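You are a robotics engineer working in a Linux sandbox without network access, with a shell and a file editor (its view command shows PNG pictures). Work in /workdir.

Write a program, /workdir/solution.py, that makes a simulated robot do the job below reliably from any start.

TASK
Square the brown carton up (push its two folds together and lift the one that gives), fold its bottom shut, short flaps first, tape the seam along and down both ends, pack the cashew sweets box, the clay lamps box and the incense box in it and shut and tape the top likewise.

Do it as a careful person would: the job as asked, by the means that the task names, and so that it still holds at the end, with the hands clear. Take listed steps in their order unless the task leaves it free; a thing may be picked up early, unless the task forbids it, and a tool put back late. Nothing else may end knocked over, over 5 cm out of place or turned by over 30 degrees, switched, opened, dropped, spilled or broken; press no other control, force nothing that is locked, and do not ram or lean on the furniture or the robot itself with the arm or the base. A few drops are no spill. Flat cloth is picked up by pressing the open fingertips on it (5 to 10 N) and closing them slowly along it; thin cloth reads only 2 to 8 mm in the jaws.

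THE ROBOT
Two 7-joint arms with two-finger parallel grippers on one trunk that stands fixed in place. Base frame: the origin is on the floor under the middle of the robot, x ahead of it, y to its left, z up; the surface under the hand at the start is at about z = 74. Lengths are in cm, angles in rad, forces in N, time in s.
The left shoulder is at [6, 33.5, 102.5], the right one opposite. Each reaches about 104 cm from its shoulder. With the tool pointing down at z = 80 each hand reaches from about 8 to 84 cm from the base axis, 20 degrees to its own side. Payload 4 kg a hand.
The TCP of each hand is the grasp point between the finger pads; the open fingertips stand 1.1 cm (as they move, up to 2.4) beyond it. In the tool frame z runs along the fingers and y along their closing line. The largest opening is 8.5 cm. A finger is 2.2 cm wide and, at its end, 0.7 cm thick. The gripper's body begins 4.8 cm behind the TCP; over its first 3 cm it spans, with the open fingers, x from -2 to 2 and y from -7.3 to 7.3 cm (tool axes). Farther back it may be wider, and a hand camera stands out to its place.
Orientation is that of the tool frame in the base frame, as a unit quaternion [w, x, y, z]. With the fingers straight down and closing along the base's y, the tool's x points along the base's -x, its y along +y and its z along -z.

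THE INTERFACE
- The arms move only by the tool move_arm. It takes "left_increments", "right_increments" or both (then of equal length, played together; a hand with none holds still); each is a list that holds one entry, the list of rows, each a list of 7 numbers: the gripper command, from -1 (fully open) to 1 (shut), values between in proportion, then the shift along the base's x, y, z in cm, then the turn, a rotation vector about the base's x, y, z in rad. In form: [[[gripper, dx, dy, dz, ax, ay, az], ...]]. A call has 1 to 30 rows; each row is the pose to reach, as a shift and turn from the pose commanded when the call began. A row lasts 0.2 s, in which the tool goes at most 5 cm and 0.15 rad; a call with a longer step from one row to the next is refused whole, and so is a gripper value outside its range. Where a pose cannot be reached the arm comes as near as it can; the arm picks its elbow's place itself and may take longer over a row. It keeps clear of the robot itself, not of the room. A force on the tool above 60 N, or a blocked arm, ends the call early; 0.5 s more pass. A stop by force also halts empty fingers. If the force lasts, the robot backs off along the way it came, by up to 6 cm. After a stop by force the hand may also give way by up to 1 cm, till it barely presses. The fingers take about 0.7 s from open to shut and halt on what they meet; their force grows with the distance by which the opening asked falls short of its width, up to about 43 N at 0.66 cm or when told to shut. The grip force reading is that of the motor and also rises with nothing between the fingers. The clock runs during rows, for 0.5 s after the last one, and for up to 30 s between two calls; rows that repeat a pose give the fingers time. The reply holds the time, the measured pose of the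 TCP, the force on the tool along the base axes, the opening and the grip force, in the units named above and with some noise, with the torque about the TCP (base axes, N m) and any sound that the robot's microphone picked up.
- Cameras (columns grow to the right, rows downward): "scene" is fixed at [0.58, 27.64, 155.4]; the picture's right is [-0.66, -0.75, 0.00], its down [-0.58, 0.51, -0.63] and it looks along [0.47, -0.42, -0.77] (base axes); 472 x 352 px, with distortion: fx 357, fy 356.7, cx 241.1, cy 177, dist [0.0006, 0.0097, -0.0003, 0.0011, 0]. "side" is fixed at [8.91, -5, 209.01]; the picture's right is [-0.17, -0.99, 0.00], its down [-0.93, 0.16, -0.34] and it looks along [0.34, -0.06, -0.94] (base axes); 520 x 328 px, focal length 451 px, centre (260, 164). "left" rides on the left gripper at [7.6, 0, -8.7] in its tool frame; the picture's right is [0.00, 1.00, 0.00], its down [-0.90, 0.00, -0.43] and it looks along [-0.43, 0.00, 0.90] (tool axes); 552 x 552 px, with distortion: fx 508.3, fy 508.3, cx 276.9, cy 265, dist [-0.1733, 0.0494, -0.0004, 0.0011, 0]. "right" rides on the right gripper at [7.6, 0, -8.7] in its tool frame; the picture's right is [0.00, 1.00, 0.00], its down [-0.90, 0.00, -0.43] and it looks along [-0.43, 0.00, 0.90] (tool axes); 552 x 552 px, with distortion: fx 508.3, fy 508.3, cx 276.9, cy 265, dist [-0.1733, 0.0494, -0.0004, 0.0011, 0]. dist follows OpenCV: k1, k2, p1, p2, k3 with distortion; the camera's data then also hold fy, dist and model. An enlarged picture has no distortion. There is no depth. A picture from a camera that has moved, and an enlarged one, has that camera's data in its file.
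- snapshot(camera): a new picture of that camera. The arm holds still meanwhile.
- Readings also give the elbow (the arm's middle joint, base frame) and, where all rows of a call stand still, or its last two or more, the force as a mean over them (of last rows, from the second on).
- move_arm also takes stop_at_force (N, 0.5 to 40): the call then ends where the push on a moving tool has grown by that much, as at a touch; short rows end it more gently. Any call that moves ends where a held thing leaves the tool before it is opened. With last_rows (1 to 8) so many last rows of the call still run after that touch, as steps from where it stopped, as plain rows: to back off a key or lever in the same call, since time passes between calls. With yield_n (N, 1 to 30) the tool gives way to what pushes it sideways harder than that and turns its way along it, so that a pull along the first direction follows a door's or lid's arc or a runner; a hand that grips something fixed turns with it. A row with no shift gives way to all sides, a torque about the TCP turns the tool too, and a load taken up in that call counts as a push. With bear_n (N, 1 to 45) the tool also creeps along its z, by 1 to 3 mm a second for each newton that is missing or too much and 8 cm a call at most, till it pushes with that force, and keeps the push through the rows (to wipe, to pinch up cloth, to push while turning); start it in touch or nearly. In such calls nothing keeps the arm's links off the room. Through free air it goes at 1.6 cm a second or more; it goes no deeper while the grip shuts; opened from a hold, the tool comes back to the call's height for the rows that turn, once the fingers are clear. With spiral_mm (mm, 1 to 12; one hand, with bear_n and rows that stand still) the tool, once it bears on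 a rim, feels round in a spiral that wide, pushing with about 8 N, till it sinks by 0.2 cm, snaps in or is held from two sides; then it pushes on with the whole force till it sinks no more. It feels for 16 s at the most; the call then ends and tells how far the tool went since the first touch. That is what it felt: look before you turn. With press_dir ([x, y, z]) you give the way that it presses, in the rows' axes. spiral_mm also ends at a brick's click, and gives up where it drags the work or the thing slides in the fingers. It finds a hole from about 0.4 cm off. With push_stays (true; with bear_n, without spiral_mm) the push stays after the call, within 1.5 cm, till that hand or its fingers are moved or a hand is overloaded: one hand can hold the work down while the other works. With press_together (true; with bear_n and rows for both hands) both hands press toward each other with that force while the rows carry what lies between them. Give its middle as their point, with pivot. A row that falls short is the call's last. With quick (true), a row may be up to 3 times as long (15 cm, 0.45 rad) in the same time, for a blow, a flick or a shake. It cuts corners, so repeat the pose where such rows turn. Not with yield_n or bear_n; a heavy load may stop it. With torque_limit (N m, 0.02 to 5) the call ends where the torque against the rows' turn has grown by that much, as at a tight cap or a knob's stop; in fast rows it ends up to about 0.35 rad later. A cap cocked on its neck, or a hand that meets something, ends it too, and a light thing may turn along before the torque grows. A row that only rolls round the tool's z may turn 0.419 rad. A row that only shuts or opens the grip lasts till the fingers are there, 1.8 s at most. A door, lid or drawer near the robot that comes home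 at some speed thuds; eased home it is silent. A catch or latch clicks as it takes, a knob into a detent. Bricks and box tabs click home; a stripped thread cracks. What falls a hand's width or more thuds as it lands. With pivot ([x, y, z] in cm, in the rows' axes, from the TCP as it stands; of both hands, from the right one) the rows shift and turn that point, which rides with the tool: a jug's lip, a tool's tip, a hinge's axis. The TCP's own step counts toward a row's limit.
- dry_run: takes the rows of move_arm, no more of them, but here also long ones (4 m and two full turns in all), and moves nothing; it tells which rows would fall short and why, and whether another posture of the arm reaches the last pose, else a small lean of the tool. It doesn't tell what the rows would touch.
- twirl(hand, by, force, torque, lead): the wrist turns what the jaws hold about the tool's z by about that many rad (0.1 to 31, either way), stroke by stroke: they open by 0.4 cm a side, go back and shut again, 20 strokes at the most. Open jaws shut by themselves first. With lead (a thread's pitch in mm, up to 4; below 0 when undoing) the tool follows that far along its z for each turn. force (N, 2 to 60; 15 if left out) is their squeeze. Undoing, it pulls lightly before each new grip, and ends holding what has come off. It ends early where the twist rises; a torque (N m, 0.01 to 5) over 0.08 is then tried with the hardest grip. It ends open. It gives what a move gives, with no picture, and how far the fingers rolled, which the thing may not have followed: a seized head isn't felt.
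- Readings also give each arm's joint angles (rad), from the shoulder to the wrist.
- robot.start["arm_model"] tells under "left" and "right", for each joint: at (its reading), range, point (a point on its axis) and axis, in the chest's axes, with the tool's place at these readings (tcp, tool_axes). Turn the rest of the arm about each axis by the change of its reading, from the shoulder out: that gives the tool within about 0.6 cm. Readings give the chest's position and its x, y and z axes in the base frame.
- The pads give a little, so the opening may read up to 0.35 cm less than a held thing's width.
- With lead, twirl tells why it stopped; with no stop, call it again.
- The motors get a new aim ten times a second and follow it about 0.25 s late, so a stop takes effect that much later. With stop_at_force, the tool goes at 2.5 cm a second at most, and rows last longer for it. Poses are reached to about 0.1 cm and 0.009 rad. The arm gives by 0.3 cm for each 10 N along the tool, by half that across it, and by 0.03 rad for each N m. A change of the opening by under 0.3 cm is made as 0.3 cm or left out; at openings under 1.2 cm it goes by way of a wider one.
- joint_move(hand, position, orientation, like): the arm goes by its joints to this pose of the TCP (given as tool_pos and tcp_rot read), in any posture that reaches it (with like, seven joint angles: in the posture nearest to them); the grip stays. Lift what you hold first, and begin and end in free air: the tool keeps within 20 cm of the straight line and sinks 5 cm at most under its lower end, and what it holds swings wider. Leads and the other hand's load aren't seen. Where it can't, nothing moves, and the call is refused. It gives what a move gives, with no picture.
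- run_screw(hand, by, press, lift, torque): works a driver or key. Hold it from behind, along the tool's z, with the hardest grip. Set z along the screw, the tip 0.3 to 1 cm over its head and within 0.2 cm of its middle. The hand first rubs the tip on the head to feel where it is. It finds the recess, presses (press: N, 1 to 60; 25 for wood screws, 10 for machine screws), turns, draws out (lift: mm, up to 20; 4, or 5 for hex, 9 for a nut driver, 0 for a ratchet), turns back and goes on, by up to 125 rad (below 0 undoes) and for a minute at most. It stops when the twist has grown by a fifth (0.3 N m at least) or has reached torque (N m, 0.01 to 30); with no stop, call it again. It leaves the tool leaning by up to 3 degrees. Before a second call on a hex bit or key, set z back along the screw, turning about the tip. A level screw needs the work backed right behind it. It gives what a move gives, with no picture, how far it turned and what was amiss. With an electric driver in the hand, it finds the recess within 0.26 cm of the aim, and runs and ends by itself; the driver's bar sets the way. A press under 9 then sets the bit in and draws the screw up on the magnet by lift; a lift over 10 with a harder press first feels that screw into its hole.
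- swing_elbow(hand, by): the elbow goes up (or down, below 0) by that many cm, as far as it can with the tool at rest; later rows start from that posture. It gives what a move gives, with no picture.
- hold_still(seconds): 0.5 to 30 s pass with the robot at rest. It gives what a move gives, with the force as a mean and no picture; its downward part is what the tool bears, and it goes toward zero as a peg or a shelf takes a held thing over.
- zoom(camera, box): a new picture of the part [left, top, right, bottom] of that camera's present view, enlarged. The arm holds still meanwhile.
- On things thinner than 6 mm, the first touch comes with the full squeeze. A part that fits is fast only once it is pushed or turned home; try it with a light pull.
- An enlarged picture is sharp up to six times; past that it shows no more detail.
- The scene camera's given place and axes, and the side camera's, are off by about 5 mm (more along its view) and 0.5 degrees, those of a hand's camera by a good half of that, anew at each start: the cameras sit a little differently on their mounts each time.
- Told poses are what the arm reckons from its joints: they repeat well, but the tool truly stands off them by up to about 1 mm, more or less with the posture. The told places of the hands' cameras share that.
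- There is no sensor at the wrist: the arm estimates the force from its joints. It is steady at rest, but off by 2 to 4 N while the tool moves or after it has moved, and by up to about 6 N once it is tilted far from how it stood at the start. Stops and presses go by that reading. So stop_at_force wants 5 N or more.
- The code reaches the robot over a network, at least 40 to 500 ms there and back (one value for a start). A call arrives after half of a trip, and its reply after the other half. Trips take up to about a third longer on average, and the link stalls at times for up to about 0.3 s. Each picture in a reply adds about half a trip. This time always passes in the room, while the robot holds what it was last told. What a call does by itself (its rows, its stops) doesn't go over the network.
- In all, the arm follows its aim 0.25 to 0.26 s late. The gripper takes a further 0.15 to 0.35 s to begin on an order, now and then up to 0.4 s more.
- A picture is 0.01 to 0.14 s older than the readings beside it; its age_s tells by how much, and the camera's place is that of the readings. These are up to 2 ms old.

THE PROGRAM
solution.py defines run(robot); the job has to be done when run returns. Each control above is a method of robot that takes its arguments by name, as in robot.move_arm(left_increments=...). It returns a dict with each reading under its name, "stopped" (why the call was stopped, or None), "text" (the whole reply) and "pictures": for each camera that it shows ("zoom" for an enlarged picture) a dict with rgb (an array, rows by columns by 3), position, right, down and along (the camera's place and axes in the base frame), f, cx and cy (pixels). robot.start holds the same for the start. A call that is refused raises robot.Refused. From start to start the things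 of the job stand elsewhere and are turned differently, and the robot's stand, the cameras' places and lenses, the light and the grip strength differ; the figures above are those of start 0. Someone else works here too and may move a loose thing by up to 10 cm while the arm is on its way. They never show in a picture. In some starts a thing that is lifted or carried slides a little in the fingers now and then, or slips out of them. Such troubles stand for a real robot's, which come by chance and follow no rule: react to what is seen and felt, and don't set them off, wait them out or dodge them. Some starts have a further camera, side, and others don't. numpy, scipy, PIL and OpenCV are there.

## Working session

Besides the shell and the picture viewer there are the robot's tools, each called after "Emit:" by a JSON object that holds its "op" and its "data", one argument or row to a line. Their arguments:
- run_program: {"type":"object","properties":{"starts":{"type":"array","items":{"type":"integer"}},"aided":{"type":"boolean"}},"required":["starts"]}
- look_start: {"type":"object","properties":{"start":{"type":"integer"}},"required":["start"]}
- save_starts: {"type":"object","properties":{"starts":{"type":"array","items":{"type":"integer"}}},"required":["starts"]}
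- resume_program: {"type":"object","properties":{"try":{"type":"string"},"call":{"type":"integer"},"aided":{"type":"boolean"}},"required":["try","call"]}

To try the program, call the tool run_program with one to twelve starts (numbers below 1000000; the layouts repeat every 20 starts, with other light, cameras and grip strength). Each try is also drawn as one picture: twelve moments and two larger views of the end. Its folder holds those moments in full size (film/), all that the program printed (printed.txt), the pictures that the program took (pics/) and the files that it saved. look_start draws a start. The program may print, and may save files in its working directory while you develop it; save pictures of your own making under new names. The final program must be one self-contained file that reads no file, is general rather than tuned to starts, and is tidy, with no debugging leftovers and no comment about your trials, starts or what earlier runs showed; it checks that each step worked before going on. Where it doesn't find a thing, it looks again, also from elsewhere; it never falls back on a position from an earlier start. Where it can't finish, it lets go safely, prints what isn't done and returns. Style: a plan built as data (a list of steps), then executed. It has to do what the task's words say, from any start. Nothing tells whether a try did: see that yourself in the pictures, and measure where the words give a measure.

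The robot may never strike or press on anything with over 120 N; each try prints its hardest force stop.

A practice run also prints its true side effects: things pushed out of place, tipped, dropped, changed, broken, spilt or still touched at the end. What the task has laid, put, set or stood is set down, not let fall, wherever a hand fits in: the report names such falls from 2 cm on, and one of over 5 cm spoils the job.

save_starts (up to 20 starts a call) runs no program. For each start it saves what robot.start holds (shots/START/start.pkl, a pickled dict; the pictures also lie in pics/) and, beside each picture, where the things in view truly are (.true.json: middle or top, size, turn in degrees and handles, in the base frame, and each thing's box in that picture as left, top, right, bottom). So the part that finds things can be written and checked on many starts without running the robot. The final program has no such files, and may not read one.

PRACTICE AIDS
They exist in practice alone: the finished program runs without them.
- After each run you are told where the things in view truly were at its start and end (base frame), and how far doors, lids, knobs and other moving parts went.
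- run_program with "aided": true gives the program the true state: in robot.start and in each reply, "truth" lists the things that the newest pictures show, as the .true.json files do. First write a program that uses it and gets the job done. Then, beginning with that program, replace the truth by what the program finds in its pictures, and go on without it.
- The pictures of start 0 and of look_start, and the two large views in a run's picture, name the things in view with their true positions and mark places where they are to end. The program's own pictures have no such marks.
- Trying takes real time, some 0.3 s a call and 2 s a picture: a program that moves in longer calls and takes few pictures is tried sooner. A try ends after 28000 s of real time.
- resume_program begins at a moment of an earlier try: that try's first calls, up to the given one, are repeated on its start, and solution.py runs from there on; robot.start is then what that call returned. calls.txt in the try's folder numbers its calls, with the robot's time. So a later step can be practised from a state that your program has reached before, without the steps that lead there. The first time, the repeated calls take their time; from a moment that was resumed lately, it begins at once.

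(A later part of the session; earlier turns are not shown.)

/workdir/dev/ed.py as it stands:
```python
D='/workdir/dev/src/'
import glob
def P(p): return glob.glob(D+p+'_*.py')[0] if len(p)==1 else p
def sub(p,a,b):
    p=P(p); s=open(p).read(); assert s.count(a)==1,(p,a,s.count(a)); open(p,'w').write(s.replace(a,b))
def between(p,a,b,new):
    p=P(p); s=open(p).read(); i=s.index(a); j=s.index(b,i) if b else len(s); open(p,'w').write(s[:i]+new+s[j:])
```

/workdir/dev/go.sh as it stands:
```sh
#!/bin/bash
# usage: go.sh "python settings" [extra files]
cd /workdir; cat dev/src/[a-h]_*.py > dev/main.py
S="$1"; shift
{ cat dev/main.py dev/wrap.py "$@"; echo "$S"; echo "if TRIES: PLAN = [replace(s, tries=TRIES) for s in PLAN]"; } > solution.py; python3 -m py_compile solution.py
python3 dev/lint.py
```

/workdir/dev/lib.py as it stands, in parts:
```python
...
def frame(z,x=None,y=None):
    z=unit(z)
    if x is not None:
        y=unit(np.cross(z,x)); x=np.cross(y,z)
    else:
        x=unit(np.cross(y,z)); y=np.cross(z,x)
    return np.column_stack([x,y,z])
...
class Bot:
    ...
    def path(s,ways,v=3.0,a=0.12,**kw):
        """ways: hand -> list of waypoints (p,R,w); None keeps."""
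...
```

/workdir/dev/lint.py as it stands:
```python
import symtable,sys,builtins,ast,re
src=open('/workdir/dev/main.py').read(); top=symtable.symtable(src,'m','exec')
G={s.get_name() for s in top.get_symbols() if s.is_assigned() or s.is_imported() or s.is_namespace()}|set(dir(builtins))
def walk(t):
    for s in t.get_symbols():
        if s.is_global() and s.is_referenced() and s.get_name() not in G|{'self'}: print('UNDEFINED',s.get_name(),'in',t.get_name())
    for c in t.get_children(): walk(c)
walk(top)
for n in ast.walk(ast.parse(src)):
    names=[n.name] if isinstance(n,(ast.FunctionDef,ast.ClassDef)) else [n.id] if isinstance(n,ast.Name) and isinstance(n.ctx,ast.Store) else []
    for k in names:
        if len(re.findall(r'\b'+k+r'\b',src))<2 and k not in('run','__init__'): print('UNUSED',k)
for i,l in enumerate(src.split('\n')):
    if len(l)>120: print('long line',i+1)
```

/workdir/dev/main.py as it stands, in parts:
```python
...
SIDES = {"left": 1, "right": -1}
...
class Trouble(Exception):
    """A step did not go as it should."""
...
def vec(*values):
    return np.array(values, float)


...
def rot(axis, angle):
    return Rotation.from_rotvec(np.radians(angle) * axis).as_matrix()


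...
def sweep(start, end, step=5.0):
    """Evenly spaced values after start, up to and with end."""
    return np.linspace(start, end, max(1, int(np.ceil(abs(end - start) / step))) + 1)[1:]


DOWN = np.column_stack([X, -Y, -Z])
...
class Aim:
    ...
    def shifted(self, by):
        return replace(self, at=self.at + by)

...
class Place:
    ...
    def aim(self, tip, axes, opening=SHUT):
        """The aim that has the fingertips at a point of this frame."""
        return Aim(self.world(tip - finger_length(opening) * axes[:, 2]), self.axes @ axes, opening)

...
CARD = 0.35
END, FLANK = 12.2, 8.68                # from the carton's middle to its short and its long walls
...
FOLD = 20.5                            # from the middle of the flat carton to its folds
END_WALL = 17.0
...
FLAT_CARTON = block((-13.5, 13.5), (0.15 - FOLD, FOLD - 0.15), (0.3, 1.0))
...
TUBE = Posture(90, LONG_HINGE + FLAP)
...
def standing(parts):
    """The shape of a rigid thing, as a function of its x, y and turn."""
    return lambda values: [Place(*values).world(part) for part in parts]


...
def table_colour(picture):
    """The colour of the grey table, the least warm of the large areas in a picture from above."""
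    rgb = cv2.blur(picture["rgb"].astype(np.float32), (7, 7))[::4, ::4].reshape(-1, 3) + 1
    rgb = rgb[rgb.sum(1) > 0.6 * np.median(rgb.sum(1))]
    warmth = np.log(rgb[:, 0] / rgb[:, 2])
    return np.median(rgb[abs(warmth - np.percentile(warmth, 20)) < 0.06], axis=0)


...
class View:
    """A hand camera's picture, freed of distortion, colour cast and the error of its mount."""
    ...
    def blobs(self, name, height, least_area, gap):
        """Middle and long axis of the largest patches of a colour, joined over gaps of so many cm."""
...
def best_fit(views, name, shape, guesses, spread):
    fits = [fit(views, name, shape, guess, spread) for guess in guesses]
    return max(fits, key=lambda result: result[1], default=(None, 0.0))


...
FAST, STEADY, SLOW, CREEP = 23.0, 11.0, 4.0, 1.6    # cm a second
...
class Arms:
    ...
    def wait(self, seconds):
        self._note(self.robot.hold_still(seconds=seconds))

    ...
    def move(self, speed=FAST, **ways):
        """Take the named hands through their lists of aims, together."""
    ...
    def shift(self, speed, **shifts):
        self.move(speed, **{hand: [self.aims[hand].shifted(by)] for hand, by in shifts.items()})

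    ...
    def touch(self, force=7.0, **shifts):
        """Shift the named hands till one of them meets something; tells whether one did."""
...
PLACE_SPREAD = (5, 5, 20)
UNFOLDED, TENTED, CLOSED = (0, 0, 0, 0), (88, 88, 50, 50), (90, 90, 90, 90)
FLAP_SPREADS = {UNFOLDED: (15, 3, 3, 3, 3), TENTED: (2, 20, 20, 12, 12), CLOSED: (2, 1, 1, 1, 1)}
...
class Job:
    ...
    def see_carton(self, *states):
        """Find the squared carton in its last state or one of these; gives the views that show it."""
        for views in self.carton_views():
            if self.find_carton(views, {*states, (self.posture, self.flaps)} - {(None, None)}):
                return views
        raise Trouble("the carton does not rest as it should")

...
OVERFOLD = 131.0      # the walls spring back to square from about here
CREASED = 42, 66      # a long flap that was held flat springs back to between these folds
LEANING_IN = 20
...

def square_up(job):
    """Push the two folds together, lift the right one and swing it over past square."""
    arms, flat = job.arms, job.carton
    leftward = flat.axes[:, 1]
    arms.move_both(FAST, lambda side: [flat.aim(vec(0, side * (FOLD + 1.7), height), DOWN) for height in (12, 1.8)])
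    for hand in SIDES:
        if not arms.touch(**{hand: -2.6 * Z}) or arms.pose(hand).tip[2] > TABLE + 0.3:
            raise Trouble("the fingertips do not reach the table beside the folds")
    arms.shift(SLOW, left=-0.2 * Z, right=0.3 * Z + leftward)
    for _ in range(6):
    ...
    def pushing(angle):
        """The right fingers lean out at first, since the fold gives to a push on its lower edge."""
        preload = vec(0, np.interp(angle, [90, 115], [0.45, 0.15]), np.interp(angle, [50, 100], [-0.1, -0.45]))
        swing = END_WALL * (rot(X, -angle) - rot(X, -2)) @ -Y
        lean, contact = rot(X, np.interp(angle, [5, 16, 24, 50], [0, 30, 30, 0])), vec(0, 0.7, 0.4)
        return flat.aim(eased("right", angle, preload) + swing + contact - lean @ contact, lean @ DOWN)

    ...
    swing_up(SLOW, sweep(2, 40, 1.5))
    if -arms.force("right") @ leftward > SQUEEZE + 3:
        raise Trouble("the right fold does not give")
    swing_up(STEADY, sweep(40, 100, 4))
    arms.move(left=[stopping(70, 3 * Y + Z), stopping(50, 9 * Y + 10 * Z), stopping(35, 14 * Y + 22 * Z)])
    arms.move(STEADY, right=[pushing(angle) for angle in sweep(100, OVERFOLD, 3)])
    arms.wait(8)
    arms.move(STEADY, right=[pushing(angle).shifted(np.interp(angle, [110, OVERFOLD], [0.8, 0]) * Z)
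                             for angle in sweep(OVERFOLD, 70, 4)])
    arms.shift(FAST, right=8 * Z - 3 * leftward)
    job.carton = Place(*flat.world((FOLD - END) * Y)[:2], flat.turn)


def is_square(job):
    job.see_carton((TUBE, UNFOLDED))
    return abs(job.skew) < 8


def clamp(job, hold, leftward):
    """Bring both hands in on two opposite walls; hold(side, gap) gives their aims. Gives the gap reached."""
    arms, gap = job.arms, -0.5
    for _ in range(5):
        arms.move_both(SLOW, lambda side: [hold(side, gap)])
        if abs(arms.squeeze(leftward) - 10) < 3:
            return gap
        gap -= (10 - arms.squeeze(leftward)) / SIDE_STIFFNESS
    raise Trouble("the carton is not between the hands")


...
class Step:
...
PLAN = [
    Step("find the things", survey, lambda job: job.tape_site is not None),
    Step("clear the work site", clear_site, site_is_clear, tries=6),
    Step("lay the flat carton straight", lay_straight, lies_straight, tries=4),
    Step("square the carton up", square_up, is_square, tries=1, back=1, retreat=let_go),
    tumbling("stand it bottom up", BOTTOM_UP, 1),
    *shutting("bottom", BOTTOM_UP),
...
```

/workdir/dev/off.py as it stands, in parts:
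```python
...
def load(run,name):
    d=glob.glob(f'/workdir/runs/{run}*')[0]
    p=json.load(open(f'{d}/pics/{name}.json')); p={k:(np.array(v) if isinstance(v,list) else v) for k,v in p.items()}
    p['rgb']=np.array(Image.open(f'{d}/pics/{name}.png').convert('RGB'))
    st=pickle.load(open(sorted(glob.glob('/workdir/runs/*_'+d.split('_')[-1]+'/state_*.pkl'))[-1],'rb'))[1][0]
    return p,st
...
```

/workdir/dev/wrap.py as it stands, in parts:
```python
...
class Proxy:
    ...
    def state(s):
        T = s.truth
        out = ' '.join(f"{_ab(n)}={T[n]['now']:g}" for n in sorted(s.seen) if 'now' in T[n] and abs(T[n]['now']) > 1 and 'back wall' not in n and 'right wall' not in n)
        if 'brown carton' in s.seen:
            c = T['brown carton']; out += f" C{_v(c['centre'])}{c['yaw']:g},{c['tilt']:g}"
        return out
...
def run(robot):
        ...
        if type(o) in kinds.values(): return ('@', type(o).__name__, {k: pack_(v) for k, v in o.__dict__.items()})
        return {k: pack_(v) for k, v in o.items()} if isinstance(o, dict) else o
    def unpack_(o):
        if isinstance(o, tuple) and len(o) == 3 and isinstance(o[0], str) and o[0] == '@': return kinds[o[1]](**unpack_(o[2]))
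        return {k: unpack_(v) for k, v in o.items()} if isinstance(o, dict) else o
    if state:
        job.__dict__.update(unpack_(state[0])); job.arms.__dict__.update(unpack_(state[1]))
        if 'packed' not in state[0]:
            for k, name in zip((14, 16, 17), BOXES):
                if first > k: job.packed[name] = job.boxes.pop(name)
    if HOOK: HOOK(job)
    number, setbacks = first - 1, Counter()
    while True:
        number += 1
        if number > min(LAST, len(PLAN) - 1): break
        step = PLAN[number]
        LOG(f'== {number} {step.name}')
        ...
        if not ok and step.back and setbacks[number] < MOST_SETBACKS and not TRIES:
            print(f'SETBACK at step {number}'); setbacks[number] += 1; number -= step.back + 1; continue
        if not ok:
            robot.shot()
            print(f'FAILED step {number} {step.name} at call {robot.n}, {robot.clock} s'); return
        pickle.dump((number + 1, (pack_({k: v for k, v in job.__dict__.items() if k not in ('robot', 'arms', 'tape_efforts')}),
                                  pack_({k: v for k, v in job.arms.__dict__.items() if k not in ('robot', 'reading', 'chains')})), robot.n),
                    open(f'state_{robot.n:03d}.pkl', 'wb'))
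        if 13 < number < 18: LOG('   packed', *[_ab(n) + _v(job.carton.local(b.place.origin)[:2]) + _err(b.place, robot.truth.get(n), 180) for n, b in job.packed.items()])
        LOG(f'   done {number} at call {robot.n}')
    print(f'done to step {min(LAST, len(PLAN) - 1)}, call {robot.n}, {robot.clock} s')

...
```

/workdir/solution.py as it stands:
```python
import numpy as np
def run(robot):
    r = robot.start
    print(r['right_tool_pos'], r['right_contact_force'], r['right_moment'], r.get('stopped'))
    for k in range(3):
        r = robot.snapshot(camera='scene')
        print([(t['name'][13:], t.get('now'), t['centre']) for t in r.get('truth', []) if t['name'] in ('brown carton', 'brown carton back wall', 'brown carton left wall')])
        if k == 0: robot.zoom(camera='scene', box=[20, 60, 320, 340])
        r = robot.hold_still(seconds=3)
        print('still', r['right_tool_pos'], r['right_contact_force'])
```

```bash
cd /workdir; cat > /tmp/e.py <<'EOF'
import sys; sys.path.insert(0,'/workdir/dev')
from ed import *
sub('f', '''CREASED = 42, 66 ''', '''SQUARE_WITHIN = 3.0
CREASED = 42, 66 ''')
sub('f', '''def square_up(job):
''', '''def rising_wall(angle):
    """From the lower to the upper edge of a short wall that has swung up so far, in the carton's frame."""
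    return END_WALL * rot(X, -angle) @ -Y


def square_up(job):
''')
sub('f', '''        swing = END_WALL * (rot(X, -angle) - rot(X, -2)) @ -Y
''', '''        swing = rising_wall(angle) - rising_wall(2)
''')
sub('f', '''sweep(OVERFOLD, 70, 4)])
    arms.shift(FAST, right=8 * Z - 3 * leftward)
''', '''sweep(OVERFOLD, 88, 4)])
    arms.shift(STEADY, right=6 * Z)
''')
between('f', 'def is_square(job):', 'def clamp(job', '''def leans_less_than(job, angle):
    job.see_carton((TUBE, UNFOLDED))
    return abs(job.skew) < angle


def true_up(job):
    """Bear on the top of a tube that leans and draw it square, by way of past square if it has sprung back."""
    if abs(job.skew) < SQUARE_WITHIN:
        return
    arms, tube, start = job.arms, job.carton, 90 + job.skew
    top = vec(0, 3 - END, CARD) + rising_wall(start) * (0, 0.5, 1)
    arms.move(right=[tube.aim(top + height * Z, DOWN) for height in (8, 1.5)])
    if not arms.touch(5.0, right=-3 * Z):
        raise Trouble("the fingertips do not meet the carton's top")
    bearing, farthest = arms.aims["right"].shifted(-0.2 * Z), OVERFOLD if start < 90 else start

    def draw(angles):
        ways = [tube.axes @ (rising_wall(angle) - rising_wall(start)) for angle in angles]
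        arms.move(STEADY, right=[bearing.shifted(way) for way in ways])

    draw([start, *sweep(start, farthest, 3)])
    arms.wait(8)
    draw(sweep(farthest, 90, 3))
    arms.shift(STEADY, right=6 * Z)


''')
sub('h', '''    Step("square the carton up", square_up, is_square, tries=1, back=1, retreat=let_go),
''', '''    Step("square the carton up", square_up, partial(leans_less_than, angle=35), tries=1, back=1, retreat=let_go),
    Step("set its walls true", true_up, partial(leans_less_than, angle=SQUARE_WITHIN + 1), tries=4),
''')
EOF
python3 /tmp/e.py; sed -i 's/zip((14, 16, 17), BOXES)/zip((15, 17, 18), BOXES)/; s/if 13 < number < 18/if 14 < number < 19/' dev/wrap.py
cat > dev/x_skew.py <<'EOF'

# injected leans: the overfold is made too short or too long, by the start's layout
_plain_square = square_up
def _square(job):
    global OVERFOLD
    k = int(round(abs(job.robot.start['left_tool_pos'][0]) * 100)) % len(OVERS)
    keep, OVERFOLD = OVERFOLD, OVERS[k]
    print('overfold', OVERFOLD)
    try: _plain_square(job)
    finally: OVERFOLD = keep
PLAN[3] = replace(PLAN[3], act=_square)
_plain_lean = leans_less_than
def _lean(job, angle):
    r = _plain_lean(job, angle); print('skew', round(job.skew, 1), r, job.robot.state()); return r
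PLAN[3] = replace(PLAN[3], worked=partial(_lean, angle=35)); PLAN[4] = replace(PLAN[4], worked=partial(_lean, angle=4))
EOF
python3 - <<'EOF'
import pickle
for s in range(20):
    d=pickle.load(open(f'/workdir/shots/{s}/start.pkl','rb')); print(s, int(round(abs(d['left_tool_pos'][0])*100))%5, end='; ')
EOF
dev/go.sh "LAST=5; OVERS=(103,112,124,138,145)" dev/x_skew.py
```

```text
0 4; 1 2; 2 0; 3 2; 4 1; 5 0; 6 1; 7 2; 8 4; 9 4; 10 4; 11 4; 12 0; 13 2; 14 0; 15 2; 16 2; 17 0; 18 1; 19 1; 
```

```bash
cd /workdir; cat runs/083_start144/pics/007_left.json; cat > /tmp/t_flat.py <<'EOF'
import sys, glob, json, os
sys.path.insert(0,'/workdir/dev')
from main import *
from PIL import Image
def load(f):
    j=json.load(open(f[:-3]+'json')); j={k:(np.array(v) if isinstance(v,list) else v) for k,v in j.items()}
    j['rgb']=np.array(Image.open(f).convert('RGB')); return j
for run in sorted(glob.glob('/workdir/runs/083_*')):
    fs=sorted(glob.glob(run+'/pics/*_left.png'))[1:]
    pairs=[(f,f.replace(os.path.basename(f),f'{int(os.path.basename(f)[:3])+1:03d}_right.png')) for f in fs]
    pairs=[p for p in pairs if os.path.exists(p[1])]
    greys=[table_colour(load(sorted(glob.glob(run+f'/pics/*_{h}.png'))[1])) for h in SIDES]
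    out=[]
    for p in pairs[1:6]:
        views=[View(load(f),g,np.zeros(3)) for f,g in zip(p,greys)]
        guesses = [(x, y, turn + 90) for x, y, turn in views[0].blobs("carton", 1, 300, 1)]
        fv, fm = best_fit(views, "carton", standing([FLAT_CARTON]), guesses, PLACE_SPREAD)
        spots=[(fv[0],fv[1]+FOLD-END)]+[b[:2] for b in views[0].blobs("carton", 1.3 * TUBE.waist, 200, 1)]
        v,m=best_fit(views,"carton",TUBE.shape,[(*s,0,0,0,0,0,0) for s in spots],PLACE_SPREAD+FLAP_SPREADS[UNFOLDED])
        out.append(f'flat {fm:.2f} tube {m:.2f}/{v[3]:.0f}')
    print(run[-6:], ' | '.join(out))
EOF
python3 /tmp/t_flat.py
```

```text
art144 flat 0.82 tube 0.39/30 | flat 0.78 tube 0.34/34 | flat 0.74 tube 0.36/-14 | flat 0.77 tube 0.38/-14 | flat 0.77 tube 0.45/-12
art145 flat 0.88 tube 0.37/-1 | flat 0.84 tube 0.37/-6 | flat 0.79 tube 0.44/-11 | flat 0.25 tube 0.82/0 | flat 0.15 tube 0.34/-9
art146 flat 0.74 tube 0.23/-17 | flat 0.72 tube 0.08/12 | flat 0.75 tube 0.51/-13 | flat 0.47 tube 0.77/0 | flat 0.08 tube 0.41/-26
art147 flat 0.69 tube 0.40/-9 | flat 0.65 tube 0.38/-14 | flat 0.66 tube 0.43/-12 | flat 0.37 tube 0.77/1 | flat 0.14 tube 0.40/6
art148 flat 0.86 tube 0.36/-3 | flat 0.87 tube 0.24/-11 | flat 0.41 tube 0.87/-1 | flat 0.15 tube 0.28/27 | flat 0.42 tube 0.44/1
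art149 flat 0.91 tube 0.28/-2 | flat 0.94 tube 0.29/-11 | flat 0.94 tube 0.46/-11 | flat 0.48 tube 0.79/1 | flat 0.16 tube 0.49/40
art150 flat 0.98 tube 0.40/0 | flat 0.96 tube 0.32/-11 | flat 0.87 tube 0.41/-11 | flat 0.37 tube 0.82/1 | flat 0.16 tube 0.49/25
art151 flat 0.90 tube 0.47/-1 | flat 0.71 tube 0.42/-12 | flat 0.71 tube 0.55/-11 | flat 0.38 tube 0.72/0 | flat 0.33 tube 0.56/26
260404 flat 0.87 tube 0.38/32 | flat 0.86 tube 0.40/15 | flat 0.87 tube 0.33/-14 | flat 0.85 tube 0.34/-14 | flat 0.88 tube 0.37/-12
t31337 flat 0.71 tube 0.19/7 | flat 0.71 tube 0.14/-1 | flat 0.70 tube 0.35/-13 | flat 0.06 tube 0.52/-16 | flat 0.05 tube 0.52/-16
700219 flat 0.76 tube 0.14/8 | flat 0.82 tube 0.11/13 | flat 0.81 tube 0.36/1 | flat 0.19 tube 0.75/2 | flat 0.17 tube 0.27/6
950012 flat 0.72 tube 0.05/-2 | flat 0.85 tube 0.30/-18 | flat 0.70 tube 0.36/-13 | flat 0.45 tube 0.75/0 | flat 0.14 tube 0.44/6cat: runs/083_start144/pics/007_left.json: No such file or directory
```

Emit:
{"op": "run_program", "data": {
  "starts": [0,1,2,4,9],
  "aided": true
}}

```text
start 0: the program ran to its end; ended at 176 s after 96 calls; force stops 0; side effects: none; picture: runs/086_start0/film.png
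truly, at the start (base frame, cm): brown carton middle [47.0, -16.0, 74.2], turned -76.0 degrees; cashew sweets box middle [37.5, 16.9, 75.7], turned -133.0 degrees; brown carton inside top [42.7, -17.1, 82.8], turned -76.0 degrees; clay lamps box middle [51.1, 7.3, 75.9], turned 71.0 degrees; incense box middle [65.8, 12.4, 75.2], turned 57.0 degrees; brown carton back wall middle [51.0, -32.6, 75.2], turned to 178.0 degrees (shut 90.0, open 0.0); brown carton back bottom flap middle [41.9, -34.8, 75.2], turned to 0.0 degrees (shut 90.0, open 0.0); brown carton back top flap middle [60.1, -30.3, 75.2], turned to 0.0 degrees (shut 90.0, open 0.0); brown carton front bottom flap middle [37.9, -18.3, 74.2], turned to 0.0 degrees (shut 90.0, open 0.0); brown carton left wall middle [46.2, -12.6, 74.9], turned to 2.0 degrees (shut 90.0, open 0.0); brown carton front top flap middle [56.1, -13.8, 74.2], turned to 0.0 degrees (shut 90.0, open 0.0); brown carton left bottom flap middle [37.4, -14.8, 74.9], turned to 0.0 degrees (shut 90.0, open 0.0); brown carton left top flap middle [54.9, -10.5, 74.9], turned to 0.0 degrees (shut 90.0, open 0.0); red tape gun middle [48.9, -60.6, 76.9], turned 10.0 degrees; carton leaflet middle [86.4, -24.2, 87.3], turned -80.0 degrees
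truly, at the end (base frame, cm): brown carton middle [36.5, -10.0, 87.6], turned -90.0 degrees; cashew sweets box middle [41.8, 21.9, 75.7], turned -180.0 degrees; brown carton inside top [45.2, -10.0, 92.1], turned -90.0 degrees; clay lamps box middle [55.3, 24.9, 75.9], turned 90.0 degrees; incense box middle [65.8, 18.9, 75.2], turned -90.0 degrees; brown carton left bottom flap middle [45.2, 2.2, 96.6], turned to -0.0 degrees (shut 90.0, open 0.0); brown carton right bottom flap middle [45.2, -22.2, 96.6], turned to -0.0 degrees (shut 90.0, open 0.0); brown carton back bottom flap middle [53.9, -10.1, 97.0], turned to 0.0 degrees (shut 90.0, open 0.0); brown carton front bottom flap middle [36.5, -10.0, 97.0], turned to 0.0 degrees (shut 90.0, open 0.0); brown carton left wall middle [45.2, 2.2, 87.6], turned to 89.6 degrees (shut 90.0, open 0.0); brown carton right wall middle [45.2, -22.2, 87.6], turned to 89.6 degrees (shut 90.0, open 0.0); brown carton back wall middle [53.9, -10.1, 87.6], turned to 90.4 degrees (shut 90.0, open 0.0); brown carton left top flap middle [45.2, 2.2, 78.7], turned to -0.0 degrees (shut 90.0, open 0.0); brown carton right top flap middle [45.2, -22.2, 78.7], turned to -0.0 degrees (shut 90.0, open 0.0); brown carton back top flap middle [53.9, -10.1, 78.3], turned to 0.0 degrees (shut 90.0, open 0.0); brown carton front top flap middle [36.5, -10.0, 78.3], turned to 0.4 degrees (shut 90.0, open 0.0)
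truly, parts that move: brown carton back wall turns from 90 (shut) to 0 (open) degrees: 178 at the start, 45 to 178 on the way, 90.4 at the end; brown carton back bottom flap turns from 90 (shut) to 0 (open) degrees: 0 at the start, 0 to 0 on the way, 0 at the end; brown carton back top flap turns from 90 (shut) to 0 (open) degrees: 0 at the start, 0 to 0 on the way, 0 at the end; brown carton front bottom flap turns from 90 (shut) to 0 (open) degrees: 0 at the start, 0 to 0 on the way, 0 at the end; brown carton left wall turns from 90 (shut) to 0 (open) degrees: 2 at the start, 2 to 135 on the way, 89.6 at the end; brown carton front top flap turns from 90 (shut) to 0 (open) degrees: 0 at the start, 0 to 0.4 on the way, 0.4 at the end; brown carton left bottom flap turns from 90 (shut) to 0 (open) degrees: 0 at the start, 0 to 0 on the way, -0 at the end; brown carton left top flap turns from 90 (shut) to 0 (open) degrees: 0 at the start, 0 to 0 on the way, -0 at the end
clear the work site: the fingers met something above the cashew sweets box
overfold 145
skew 2.5 True lw=92.6 C(45.5,-6.7,74.2)-90,0
skew 2.5 True lw=92.6 C(45.5,-6.7,74.2)-90,0
done to step 5, call 96, 175.3 s

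start 1: the program ran to its end; ended at 182 s after 92 calls; force stops 0; side effects: none; picture: runs/086_start1/film.png
truly, at the start (base frame, cm): brown carton middle [40.1, -16.2, 74.2], turned -65.0 degrees; cashew sweets box middle [32.2, 14.6, 75.7], turned -78.0 degrees; brown carton inside top [36.0, -18.1, 82.8], turned -65.0 degrees; clay lamps box middle [43.4, 11.9, 75.9], turned -61.0 degrees; incense box middle [56.7, 13.3, 75.2], turned -124.0 degrees; brown carton back wall middle [47.2, -31.7, 75.2], turned to 178.0 degrees (shut 90.0, open 0.0); brown carton back top flap middle [55.7, -27.8, 75.2], turned to 0.0 degrees (shut 90.0, open 0.0); brown carton back bottom flap middle [38.7, -35.6, 75.2], turned to 0.0 degrees (shut 90.0, open 0.0); brown carton front top flap middle [48.6, -12.3, 74.2], turned to 0.0 degrees (shut 90.0, open 0.0); brown carton left wall middle [38.6, -13.0, 74.9], turned to 2.0 degrees (shut 90.0, open 0.0); brown carton left top flap middle [46.8, -9.3, 74.9], turned to 0.0 degrees (shut 90.0, open 0.0); brown carton front bottom flap middle [31.6, -20.1, 74.2], turned to 0.0 degrees (shut 90.0, open 0.0); carton leaflet middle [75.9, -23.0, 87.3], turned -78.0 degrees; brown carton left bottom flap middle [30.5, -16.8, 74.9], turned to 0.0 degrees (shut 90.0, open 0.0); red tape gun middle [43.9, -55.6, 76.9], turned 10.0 degrees
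truly, at the end (base frame, cm): brown carton middle [34.8, -9.9, 87.6], turned -90.0 degrees; cashew sweets box middle [42.6, 26.5, 75.7], turned 0.0 degrees; brown carton inside top [43.4, -9.9, 92.1], turned -90.0 degrees; clay lamps box middle [44.2, 37.0, 75.9], turned 0.0 degrees; incense box middle [63.7, 19.0, 75.2], turned 90.0 degrees; brown carton left bottom flap middle [43.4, 2.2, 96.6], turned to -0.0 degrees (shut 90.0, open 0.0); brown carton right bottom flap middle [43.5, -22.2, 96.6], turned to 0.0 degrees (shut 90.0, open 0.0); brown carton back bottom flap middle [52.1, -10.0, 97.0], turned to 0.0 degrees (shut 90.0, open 0.0); brown carton front bottom flap middle [34.8, -9.9, 97.0], turned to 0.0 degrees (shut 90.0, open 0.0); brown carton left wall middle [43.4, 2.2, 87.6], turned to 89.3 degrees (shut 90.0, open 0.0); brown carton right wall middle [43.5, -22.2, 87.6], turned to 89.3 degrees (shut 90.0, open 0.0); brown carton back wall middle [52.1, -10.0, 87.6], turned to 90.7 degrees (shut 90.0, open 0.0); brown carton left top flap middle [43.4, 2.2, 78.7], turned to -0.0 degrees (shut 90.0, open 0.0); brown carton right top flap middle [43.5, -22.2, 78.7], turned to 0.0 degrees (shut 90.0, open 0.0); brown carton back top flap middle [52.1, -10.0, 78.3], turned to 0.1 degrees (shut 90.0, open 0.0); carton leaflet middle [75.9, -23.0, 87.3], turned -78.0 degrees
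truly, parts that move: brown carton back wall turns from 90 (shut) to 0 (open) degrees: 178 at the start, 47.9 to 178 on the way, 90.7 at the end; brown carton back top flap turns from 90 (shut) to 0 (open) degrees: 0 at the start, 0 to 0.1 on the way, 0.1 at the end; brown carton back bottom flap turns from 90 (shut) to 0 (open) degrees: 0 at the start, 0 to 0 on the way, 0 at the end; brown carton front top flap turns from 90 (shut) to 0 (open) degrees: 0 at the start, 0 to 0.5 on the way, 0.5 at the end; brown carton left wall turns from 90 (shut) to 0 (open) degrees: 2 at the start, 2 to 132.1 on the way, 89.3 at the end; brown carton left top flap turns from 90 (shut) to 0 (open) degrees: 0 at the start, 0 to 0 on the way, -0 at the end; brown carton front bottom flap turns from 90 (shut) to 0 (open) degrees: 0 at the start, 0 to 0 on the way, 0 at the end; brown carton left bottom flap turns from 90 (shut) to 0 (open) degrees: 0 at the start, 0 to 0 on the way, -0 at the end
overfold 124
skew -12.6 True lw=76.4 C(42.8,-9.6,74.2)-89,0
skew -2.8 True lw=86.9 C(42.9,-10.3,74.2)-89,0
done to step 5, call 92, 181.7 s

start 2: the program ran to its end; ended at 239 s after 214 calls; force stops 0; side effects: none; picture: runs/086_start2/film.png
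truly, at the start (base frame, cm): brown carton middle [45.9, -14.9, 74.2], turned -92.0 degrees; cashew sweets box middle [41.8, 14.9, 75.7], turned -55.0 degrees; brown carton inside top [41.5, -14.7, 82.8], turned -92.0 degrees; clay lamps box middle [57.6, 9.3, 75.9], turned -94.0 degrees; incense box middle [73.8, 2.5, 75.2], turned -87.0 degrees; brown carton back top flap middle [54.8, -32.1, 75.2], turned to 0.0 degrees (shut 90.0, open 0.0); brown carton back wall middle [45.4, -31.8, 75.2], turned to 178.0 degrees (shut 90.0, open 0.0); brown carton back bottom flap middle [36.0, -31.6, 75.2], turned to 0.0 degrees (shut 90.0, open 0.0); red tape gun middle [53.9, -55.6, 76.9], turned 10.0 degrees; brown carton front top flap middle [55.3, -15.1, 74.2], turned to 0.0 degrees (shut 90.0, open 0.0); brown carton left top flap middle [55.0, -11.6, 74.9], turned to 0.0 degrees (shut 90.0, open 0.0); brown carton left wall middle [46.0, -11.3, 74.9], turned to 2.0 degrees (shut 90.0, open 0.0); brown carton front bottom flap middle [36.5, -14.6, 74.2], turned to 0.0 degrees (shut 90.0, open 0.0); brown carton left bottom flap middle [37.0, -11.1, 74.9], turned to 0.0 degrees (shut 90.0, open 0.0)
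truly, at the end (base frame, cm): brown carton middle [46.0, -5.7, 74.2], turned -90.0 degrees; cashew sweets box middle [42.2, 22.0, 75.7], turned 0.0 degrees; brown carton inside top [41.6, -5.6, 82.8], turned -90.0 degrees; clay lamps box middle [60.1, 22.0, 75.9], turned 0.0 degrees; incense box middle [69.0, 31.0, 75.2], turned 0.0 degrees; brown carton back top flap middle [55.4, -17.4, 86.9], turned to 0.0 degrees (shut 90.0, open 0.0); brown carton back wall middle [46.0, -17.4, 86.9], turned to 133.6 degrees (shut 90.0, open 0.0); brown carton back bottom flap middle [36.6, -17.3, 86.9], turned to 0.0 degrees (shut 90.0, open 0.0); brown carton right top flap middle [55.0, -23.7, 80.4], turned to -0.0 degrees (shut 90.0, open 0.0); brown carton right wall middle [46.0, -23.7, 80.4], turned to 46.4 degrees (shut 90.0, open 0.0); brown carton left top flap middle [55.1, 0.6, 80.7], turned to -0.0 degrees (shut 90.0, open 0.0); brown carton left wall middle [46.1, 0.6, 80.7], turned to 46.4 degrees (shut 90.0, open 0.0); brown carton right bottom flap middle [37.0, -23.6, 80.4], turned to -0.0 degrees (shut 90.0, open 0.0); brown carton left bottom flap middle [37.1, 0.7, 80.7], turned to -0.0 degrees (shut 90.0, open 0.0); red tape gun middle [53.9, -55.6, 76.9], turned 10.0 degrees; brown carton front top flap middle [55.4, -5.7, 74.2], turned to 0.0 degrees (shut 90.0, open 0.0)
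truly, parts that move: brown carton back top flap turns from 90 (shut) to 0 (open) degrees: 0 at the start, 0 to 0 on the way, 0 at the end; brown carton back wall turns from 90 (shut) to 0 (open) degrees: 178 at the start, 75.7 to 178 on the way, 133.6 at the end; brown carton back bottom flap turns from 90 (shut) to 0 (open) degrees: 0 at the start, 0 to 0 on the way, 0 at the end; brown carton front top flap turns from 90 (shut) to 0 (open) degrees: 0 at the start, 0 to 0 on the way, 0 at the end; brown carton left top flap turns from 90 (shut) to 0 (open) degrees: 0 at the start, 0 to 0 on the way, -0 at the end; brown carton left wall turns from 90 (shut) to 0 (open) degrees: 2 at the start, 2 to 104.3 on the way, 46.4 at the end; brown carton front bottom flap turns from 90 (shut) to 0 (open) degrees: 0 at the start, 0 to 0 on the way, 0 at the end; brown carton left bottom flap turns from 90 (shut) to 0 (open) degrees: 0 at the start, 0 to 0 on the way, -0 at the end
overfold 103
skew -61.4 False lw=46.4 C(46.0,-5.7,74.2)-90,0
SETBACK at step 3
lay the flat carton straight: the flat carton is not to be seen
lay the flat carton straight: the flat carton is not to be seen
lay the flat carton straight: the flat carton is not to be seen
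lay the flat carton straight: the flat carton is not to be seen
lay the flat carton straight: the flat carton is not to be seen
lay the flat carton straight: the flat carton is not to be seen
lay the flat carton straight: the flat carton is not to be seen
lay the flat carton straight: the flat carton is not to be seen
FAILED step 2 lay the flat carton straight at call 214, 238.9 s

start 4: the program ran to its end; ended at 310 s after 257 calls; force stops 0; side effects: none; picture: runs/086_start4/film.png
truly, at the start (base frame, cm): brown carton middle [46.4, -15.9, 74.2], turned -7.0 degrees; cashew sweets box middle [39.9, 23.5, 75.7], turned -108.0 degrees; brown carton inside top [45.8, -20.3, 82.8], turned -7.0 degrees; clay lamps box middle [51.5, 13.5, 75.9], turned 64.0 degrees; incense box middle [71.3, 14.9, 75.2], turned -1.0 degrees; brown carton left bottom flap middle [41.8, -24.4, 74.9], turned to 0.0 degrees (shut 90.0, open 0.0); brown carton front bottom flap middle [45.2, -25.2, 74.2], turned to 0.0 degrees (shut 90.0, open 0.0); brown carton left wall middle [42.9, -15.5, 74.9], turned to 2.0 degrees (shut 90.0, open 0.0); brown carton back bottom flap middle [62.1, -27.3, 75.2], turned to 0.0 degrees (shut 90.0, open 0.0); brown carton back wall middle [63.2, -18.0, 75.2], turned to 178.0 degrees (shut 90.0, open 0.0); brown carton right bottom flap middle [65.6, -27.3, 74.5], turned to -0.0 degrees (shut 90.0, open 0.0); brown carton left top flap middle [44.0, -6.5, 74.9], turned to 0.0 degrees (shut 90.0, open 0.0); brown carton front top flap middle [47.5, -6.6, 74.2], turned to 0.0 degrees (shut 90.0, open 0.0); brown carton back top flap middle [64.4, -8.6, 75.2], turned to 0.0 degrees (shut 90.0, open 0.0); red tape gun middle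 [53.9, -55.6, 76.9], turned 10.0 degrees; carton leaflet middle [86.8, -31.1, 87.3], turned -91.0 degrees
truly, at the end (base frame, cm): brown carton middle [46.0, -8.0, 74.2], turned -89.0 degrees; cashew sweets box middle [42.0, 25.2, 75.7], turned -90.0 degrees; brown carton inside top [41.5, -8.0, 82.8], turned -89.0 degrees; clay lamps box middle [52.4, 24.9, 75.9], turned -90.0 degrees; incense box middle [67.5, 19.2, 75.2], turned -90.0 degrees; brown carton back top flap middle [55.5, -17.2, 88.7], turned to 0.0 degrees (shut 90.0, open 0.0); brown carton back wall middle [46.1, -17.3, 88.7], turned to 123.6 degrees (shut 90.0, open 0.0); brown carton back bottom flap middle [36.7, -17.5, 88.7], turned to 0.4 degrees (shut 90.0, open 0.0); brown carton left top flap middle [54.9, -0.4, 81.5], turned to 0.2 degrees (shut 90.0, open 0.0); brown carton right top flap middle [55.2, -24.7, 81.3], turned to -0.0 degrees (shut 90.0, open 0.0); brown carton left wall middle [45.9, -0.5, 81.6], turned to 56.4 degrees (shut 90.0, open 0.0); brown carton right wall middle [46.2, -24.8, 81.4], turned to 56.4 degrees (shut 90.0, open 0.0); brown carton left bottom flap middle [36.9, -0.6, 81.6], turned to 0.0 degrees (shut 90.0, open 0.0); brown carton right bottom flap middle [37.2, -24.9, 81.3], turned to -0.0 degrees (shut 90.0, open 0.0); red tape gun middle [53.9, -55.6, 76.9], turned 10.0 degrees; brown carton front top flap middle [55.4, -7.8, 74.2], turned to 0.0 degrees (shut 90.0, open 0.0)
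truly, parts that move: brown carton left bottom flap turns from 90 (shut) to 0 (open) degrees: 0 at the start, 0 to 0 on the way, 0 at the end; brown carton front bottom flap turns from 90 (shut) to 0 (open) degrees: 0 at the start, 0 to 0 on the way, 0 at the end; brown carton left wall turns from 90 (shut) to 0 (open) degrees: 2 at the start, 2 to 113.4 on the way, 56.4 at the end; brown carton back bottom flap turns from 90 (shut) to 0 (open) degrees: 0 at the start, 0 to 0.5 on the way, 0.4 at the end; brown carton back wall turns from 90 (shut) to 0 (open) degrees: 178 at the start, 66.6 to 178 on the way, 123.6 at the end; brown carton right bottom flap turns from 90 (shut) to 0 (open) degrees: -0 at the start, -0.1 to -0 on the way, -0 at the end; brown carton left top flap turns from 90 (shut) to 0 (open) degrees: 0 at the start, 0 to 0.3 on the way, 0.2 at the end; brown carton front top flap turns from 90 (shut) to 0 (open) degrees: 0 at the start, 0 to 0 on the way, 0 at the end
clear the work site: the clay lamps box is not between the fingers
clear the work site: the clay lamps box is not between the fingers
clear the work site: the clay lamps box is not between the fingers
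clear the work site: the clay lamps box is not between the fingers
clear the work site: the clay lamps box is not between the fingers
overfold 112
skew -47.1 False lw=56.4 C(46.0,-8.0,74.2)-89,0
SETBACK at step 3
lay the flat carton straight: the flat carton is not to be seen
lay the flat carton straight: the flat carton is not to be seen
lay the flat carton straight: the flat carton is not to be seen
lay the flat carton straight: the flat carton is not to be seen
lay the flat carton straight: the flat carton is not to be seen
lay the flat carton straight: the flat carton is not to be seen
lay the flat carton straight: the flat carton is not to be seen
lay the flat carton straight: the flat carton is not to be seen
FAILED step 2 lay the flat carton straight at call 257, 309.3 s

start 9: the program ran to its end; ended at 168 s after 90 calls; force stops 0; side effects: none; picture: runs/086_start9/film.png
truly, at the start (base frame, cm): brown carton middle [50.0, -20.4, 74.2], turned -89.0 degrees; cashew sweets box middle [36.0, 3.8, 75.7], turned -113.0 degrees; brown carton inside top [45.5, -20.5, 82.8], turned -89.0 degrees; clay lamps box middle [48.5, 19.9, 75.9], turned 72.0 degrees; incense box middle [60.7, 13.7, 75.2], turned 125.0 degrees; brown carton left wall middle [49.9, -16.9, 74.9], turned to 2.0 degrees (shut 90.0, open 0.0); brown carton left bottom flap middle [40.9, -17.0, 74.9], turned to 0.0 degrees (shut 90.0, open 0.0); brown carton front bottom flap middle [40.6, -20.6, 74.2], turned to 0.0 degrees (shut 90.0, open 0.0); brown carton back wall middle [50.2, -37.4, 75.2], turned to 178.0 degrees (shut 90.0, open 0.0); brown carton left top flap middle [58.9, -16.8, 74.9], turned to 0.0 degrees (shut 90.0, open 0.0); brown carton front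 top flap middle [59.3, -20.3, 74.2], turned to 0.0 degrees (shut 90.0, open 0.0); brown carton back bottom flap middle [40.8, -37.5, 75.2], turned to 0.0 degrees (shut 90.0, open 0.0); brown carton back top flap middle [59.5, -37.3, 75.2], turned to 0.0 degrees (shut 90.0, open 0.0); brown carton right wall middle [50.2, -41.0, 74.5], turned to 2.0 degrees (shut 90.0, open 0.0); brown carton right bottom flap middle [41.2, -41.1, 74.5], turned to -0.0 degrees (shut 90.0, open 0.0); carton leaflet middle [87.2, -16.0, 87.3], turned -98.0 degrees
truly, at the end (base frame, cm): brown carton middle [36.5, -10.0, 87.6], turned -90.0 degrees; cashew sweets box middle [61.1, 31.1, 75.7], turned 180.0 degrees; brown carton inside top [45.2, -10.0, 92.1], turned -90.0 degrees; clay lamps box middle [47.5, 25.1, 75.9], turned 90.0 degrees; incense box middle [62.6, 20.5, 75.2], turned 180.0 degrees; brown carton left bottom flap middle [45.2, 2.2, 96.6], turned to -0.0 degrees (shut 90.0, open 0.0); brown carton right bottom flap middle [45.2, -22.2, 96.6], turned to -0.0 degrees (shut 90.0, open 0.0); brown carton back bottom flap middle [53.9, -10.0, 97.0], turned to 0.0 degrees (shut 90.0, open 0.0); brown carton front bottom flap middle [36.5, -10.0, 97.0], turned to 0.0 degrees (shut 90.0, open 0.0); brown carton left wall middle [45.2, 2.2, 87.6], turned to 90.0 degrees (shut 90.0, open 0.0); brown carton right wall middle [45.2, -22.2, 87.6], turned to 90.0 degrees (shut 90.0, open 0.0); brown carton back wall middle [53.9, -10.0, 87.6], turned to 90.0 degrees (shut 90.0, open 0.0); brown carton left top flap middle [45.2, 2.2, 78.7], turned to -0.0 degrees (shut 90.0, open 0.0); brown carton right top flap middle [45.2, -22.2, 78.7], turned to -0.0 degrees (shut 90.0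, open 0.0); brown carton back top flap middle [53.9, -10.0, 78.3], turned to 0.0 degrees (shut 90.0, open 0.0); brown carton front top flap middle [36.5, -10.0, 78.3], turned to 0.5 degrees (shut 90.0, open 0.0)
truly, parts that move: brown carton left wall turns from 90 (shut) to 0 (open) degrees: 2 at the start, 2 to 135 on the way, 90 at the end; brown carton left bottom flap turns from 90 (shut) to 0 (open) degrees: 0 at the start, 0 to 0 on the way, -0 at the end; brown carton front bottom flap turns from 90 (shut) to 0 (open) degrees: 0 at the start, 0 to 0 on the way, 0 at the end; brown carton back wall turns from 90 (shut) to 0 (open) degrees: 178 at the start, 45 to 178 on the way, 90 at the end; brown carton left top flap turns from 90 (shut) to 0 (open) degrees: 0 at the start, 0 to 0 on the way, -0 at the end; brown carton front top flap turns from 90 (shut) to 0 (open) degrees: 0 at the start, 0 to 0.5 on the way, 0.5 at the end; brown carton back bottom flap turns from 90 (shut) to 0 (open) degrees: 0 at the start, 0 to 0 on the way, 0 at the end; brown carton back top flap turns from 90 (shut) to 0 (open) degrees: 0 at the start, 0 to 0 on the way, 0 at the end
overfold 145
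skew 2.8 True lw=92.7 C(45.8,-6.9,74.2)-90,0
skew 2.6 True lw=92.7 C(45.8,-6.9,74.2)-90,0
done to step 5, call 90, 167.5 s
```

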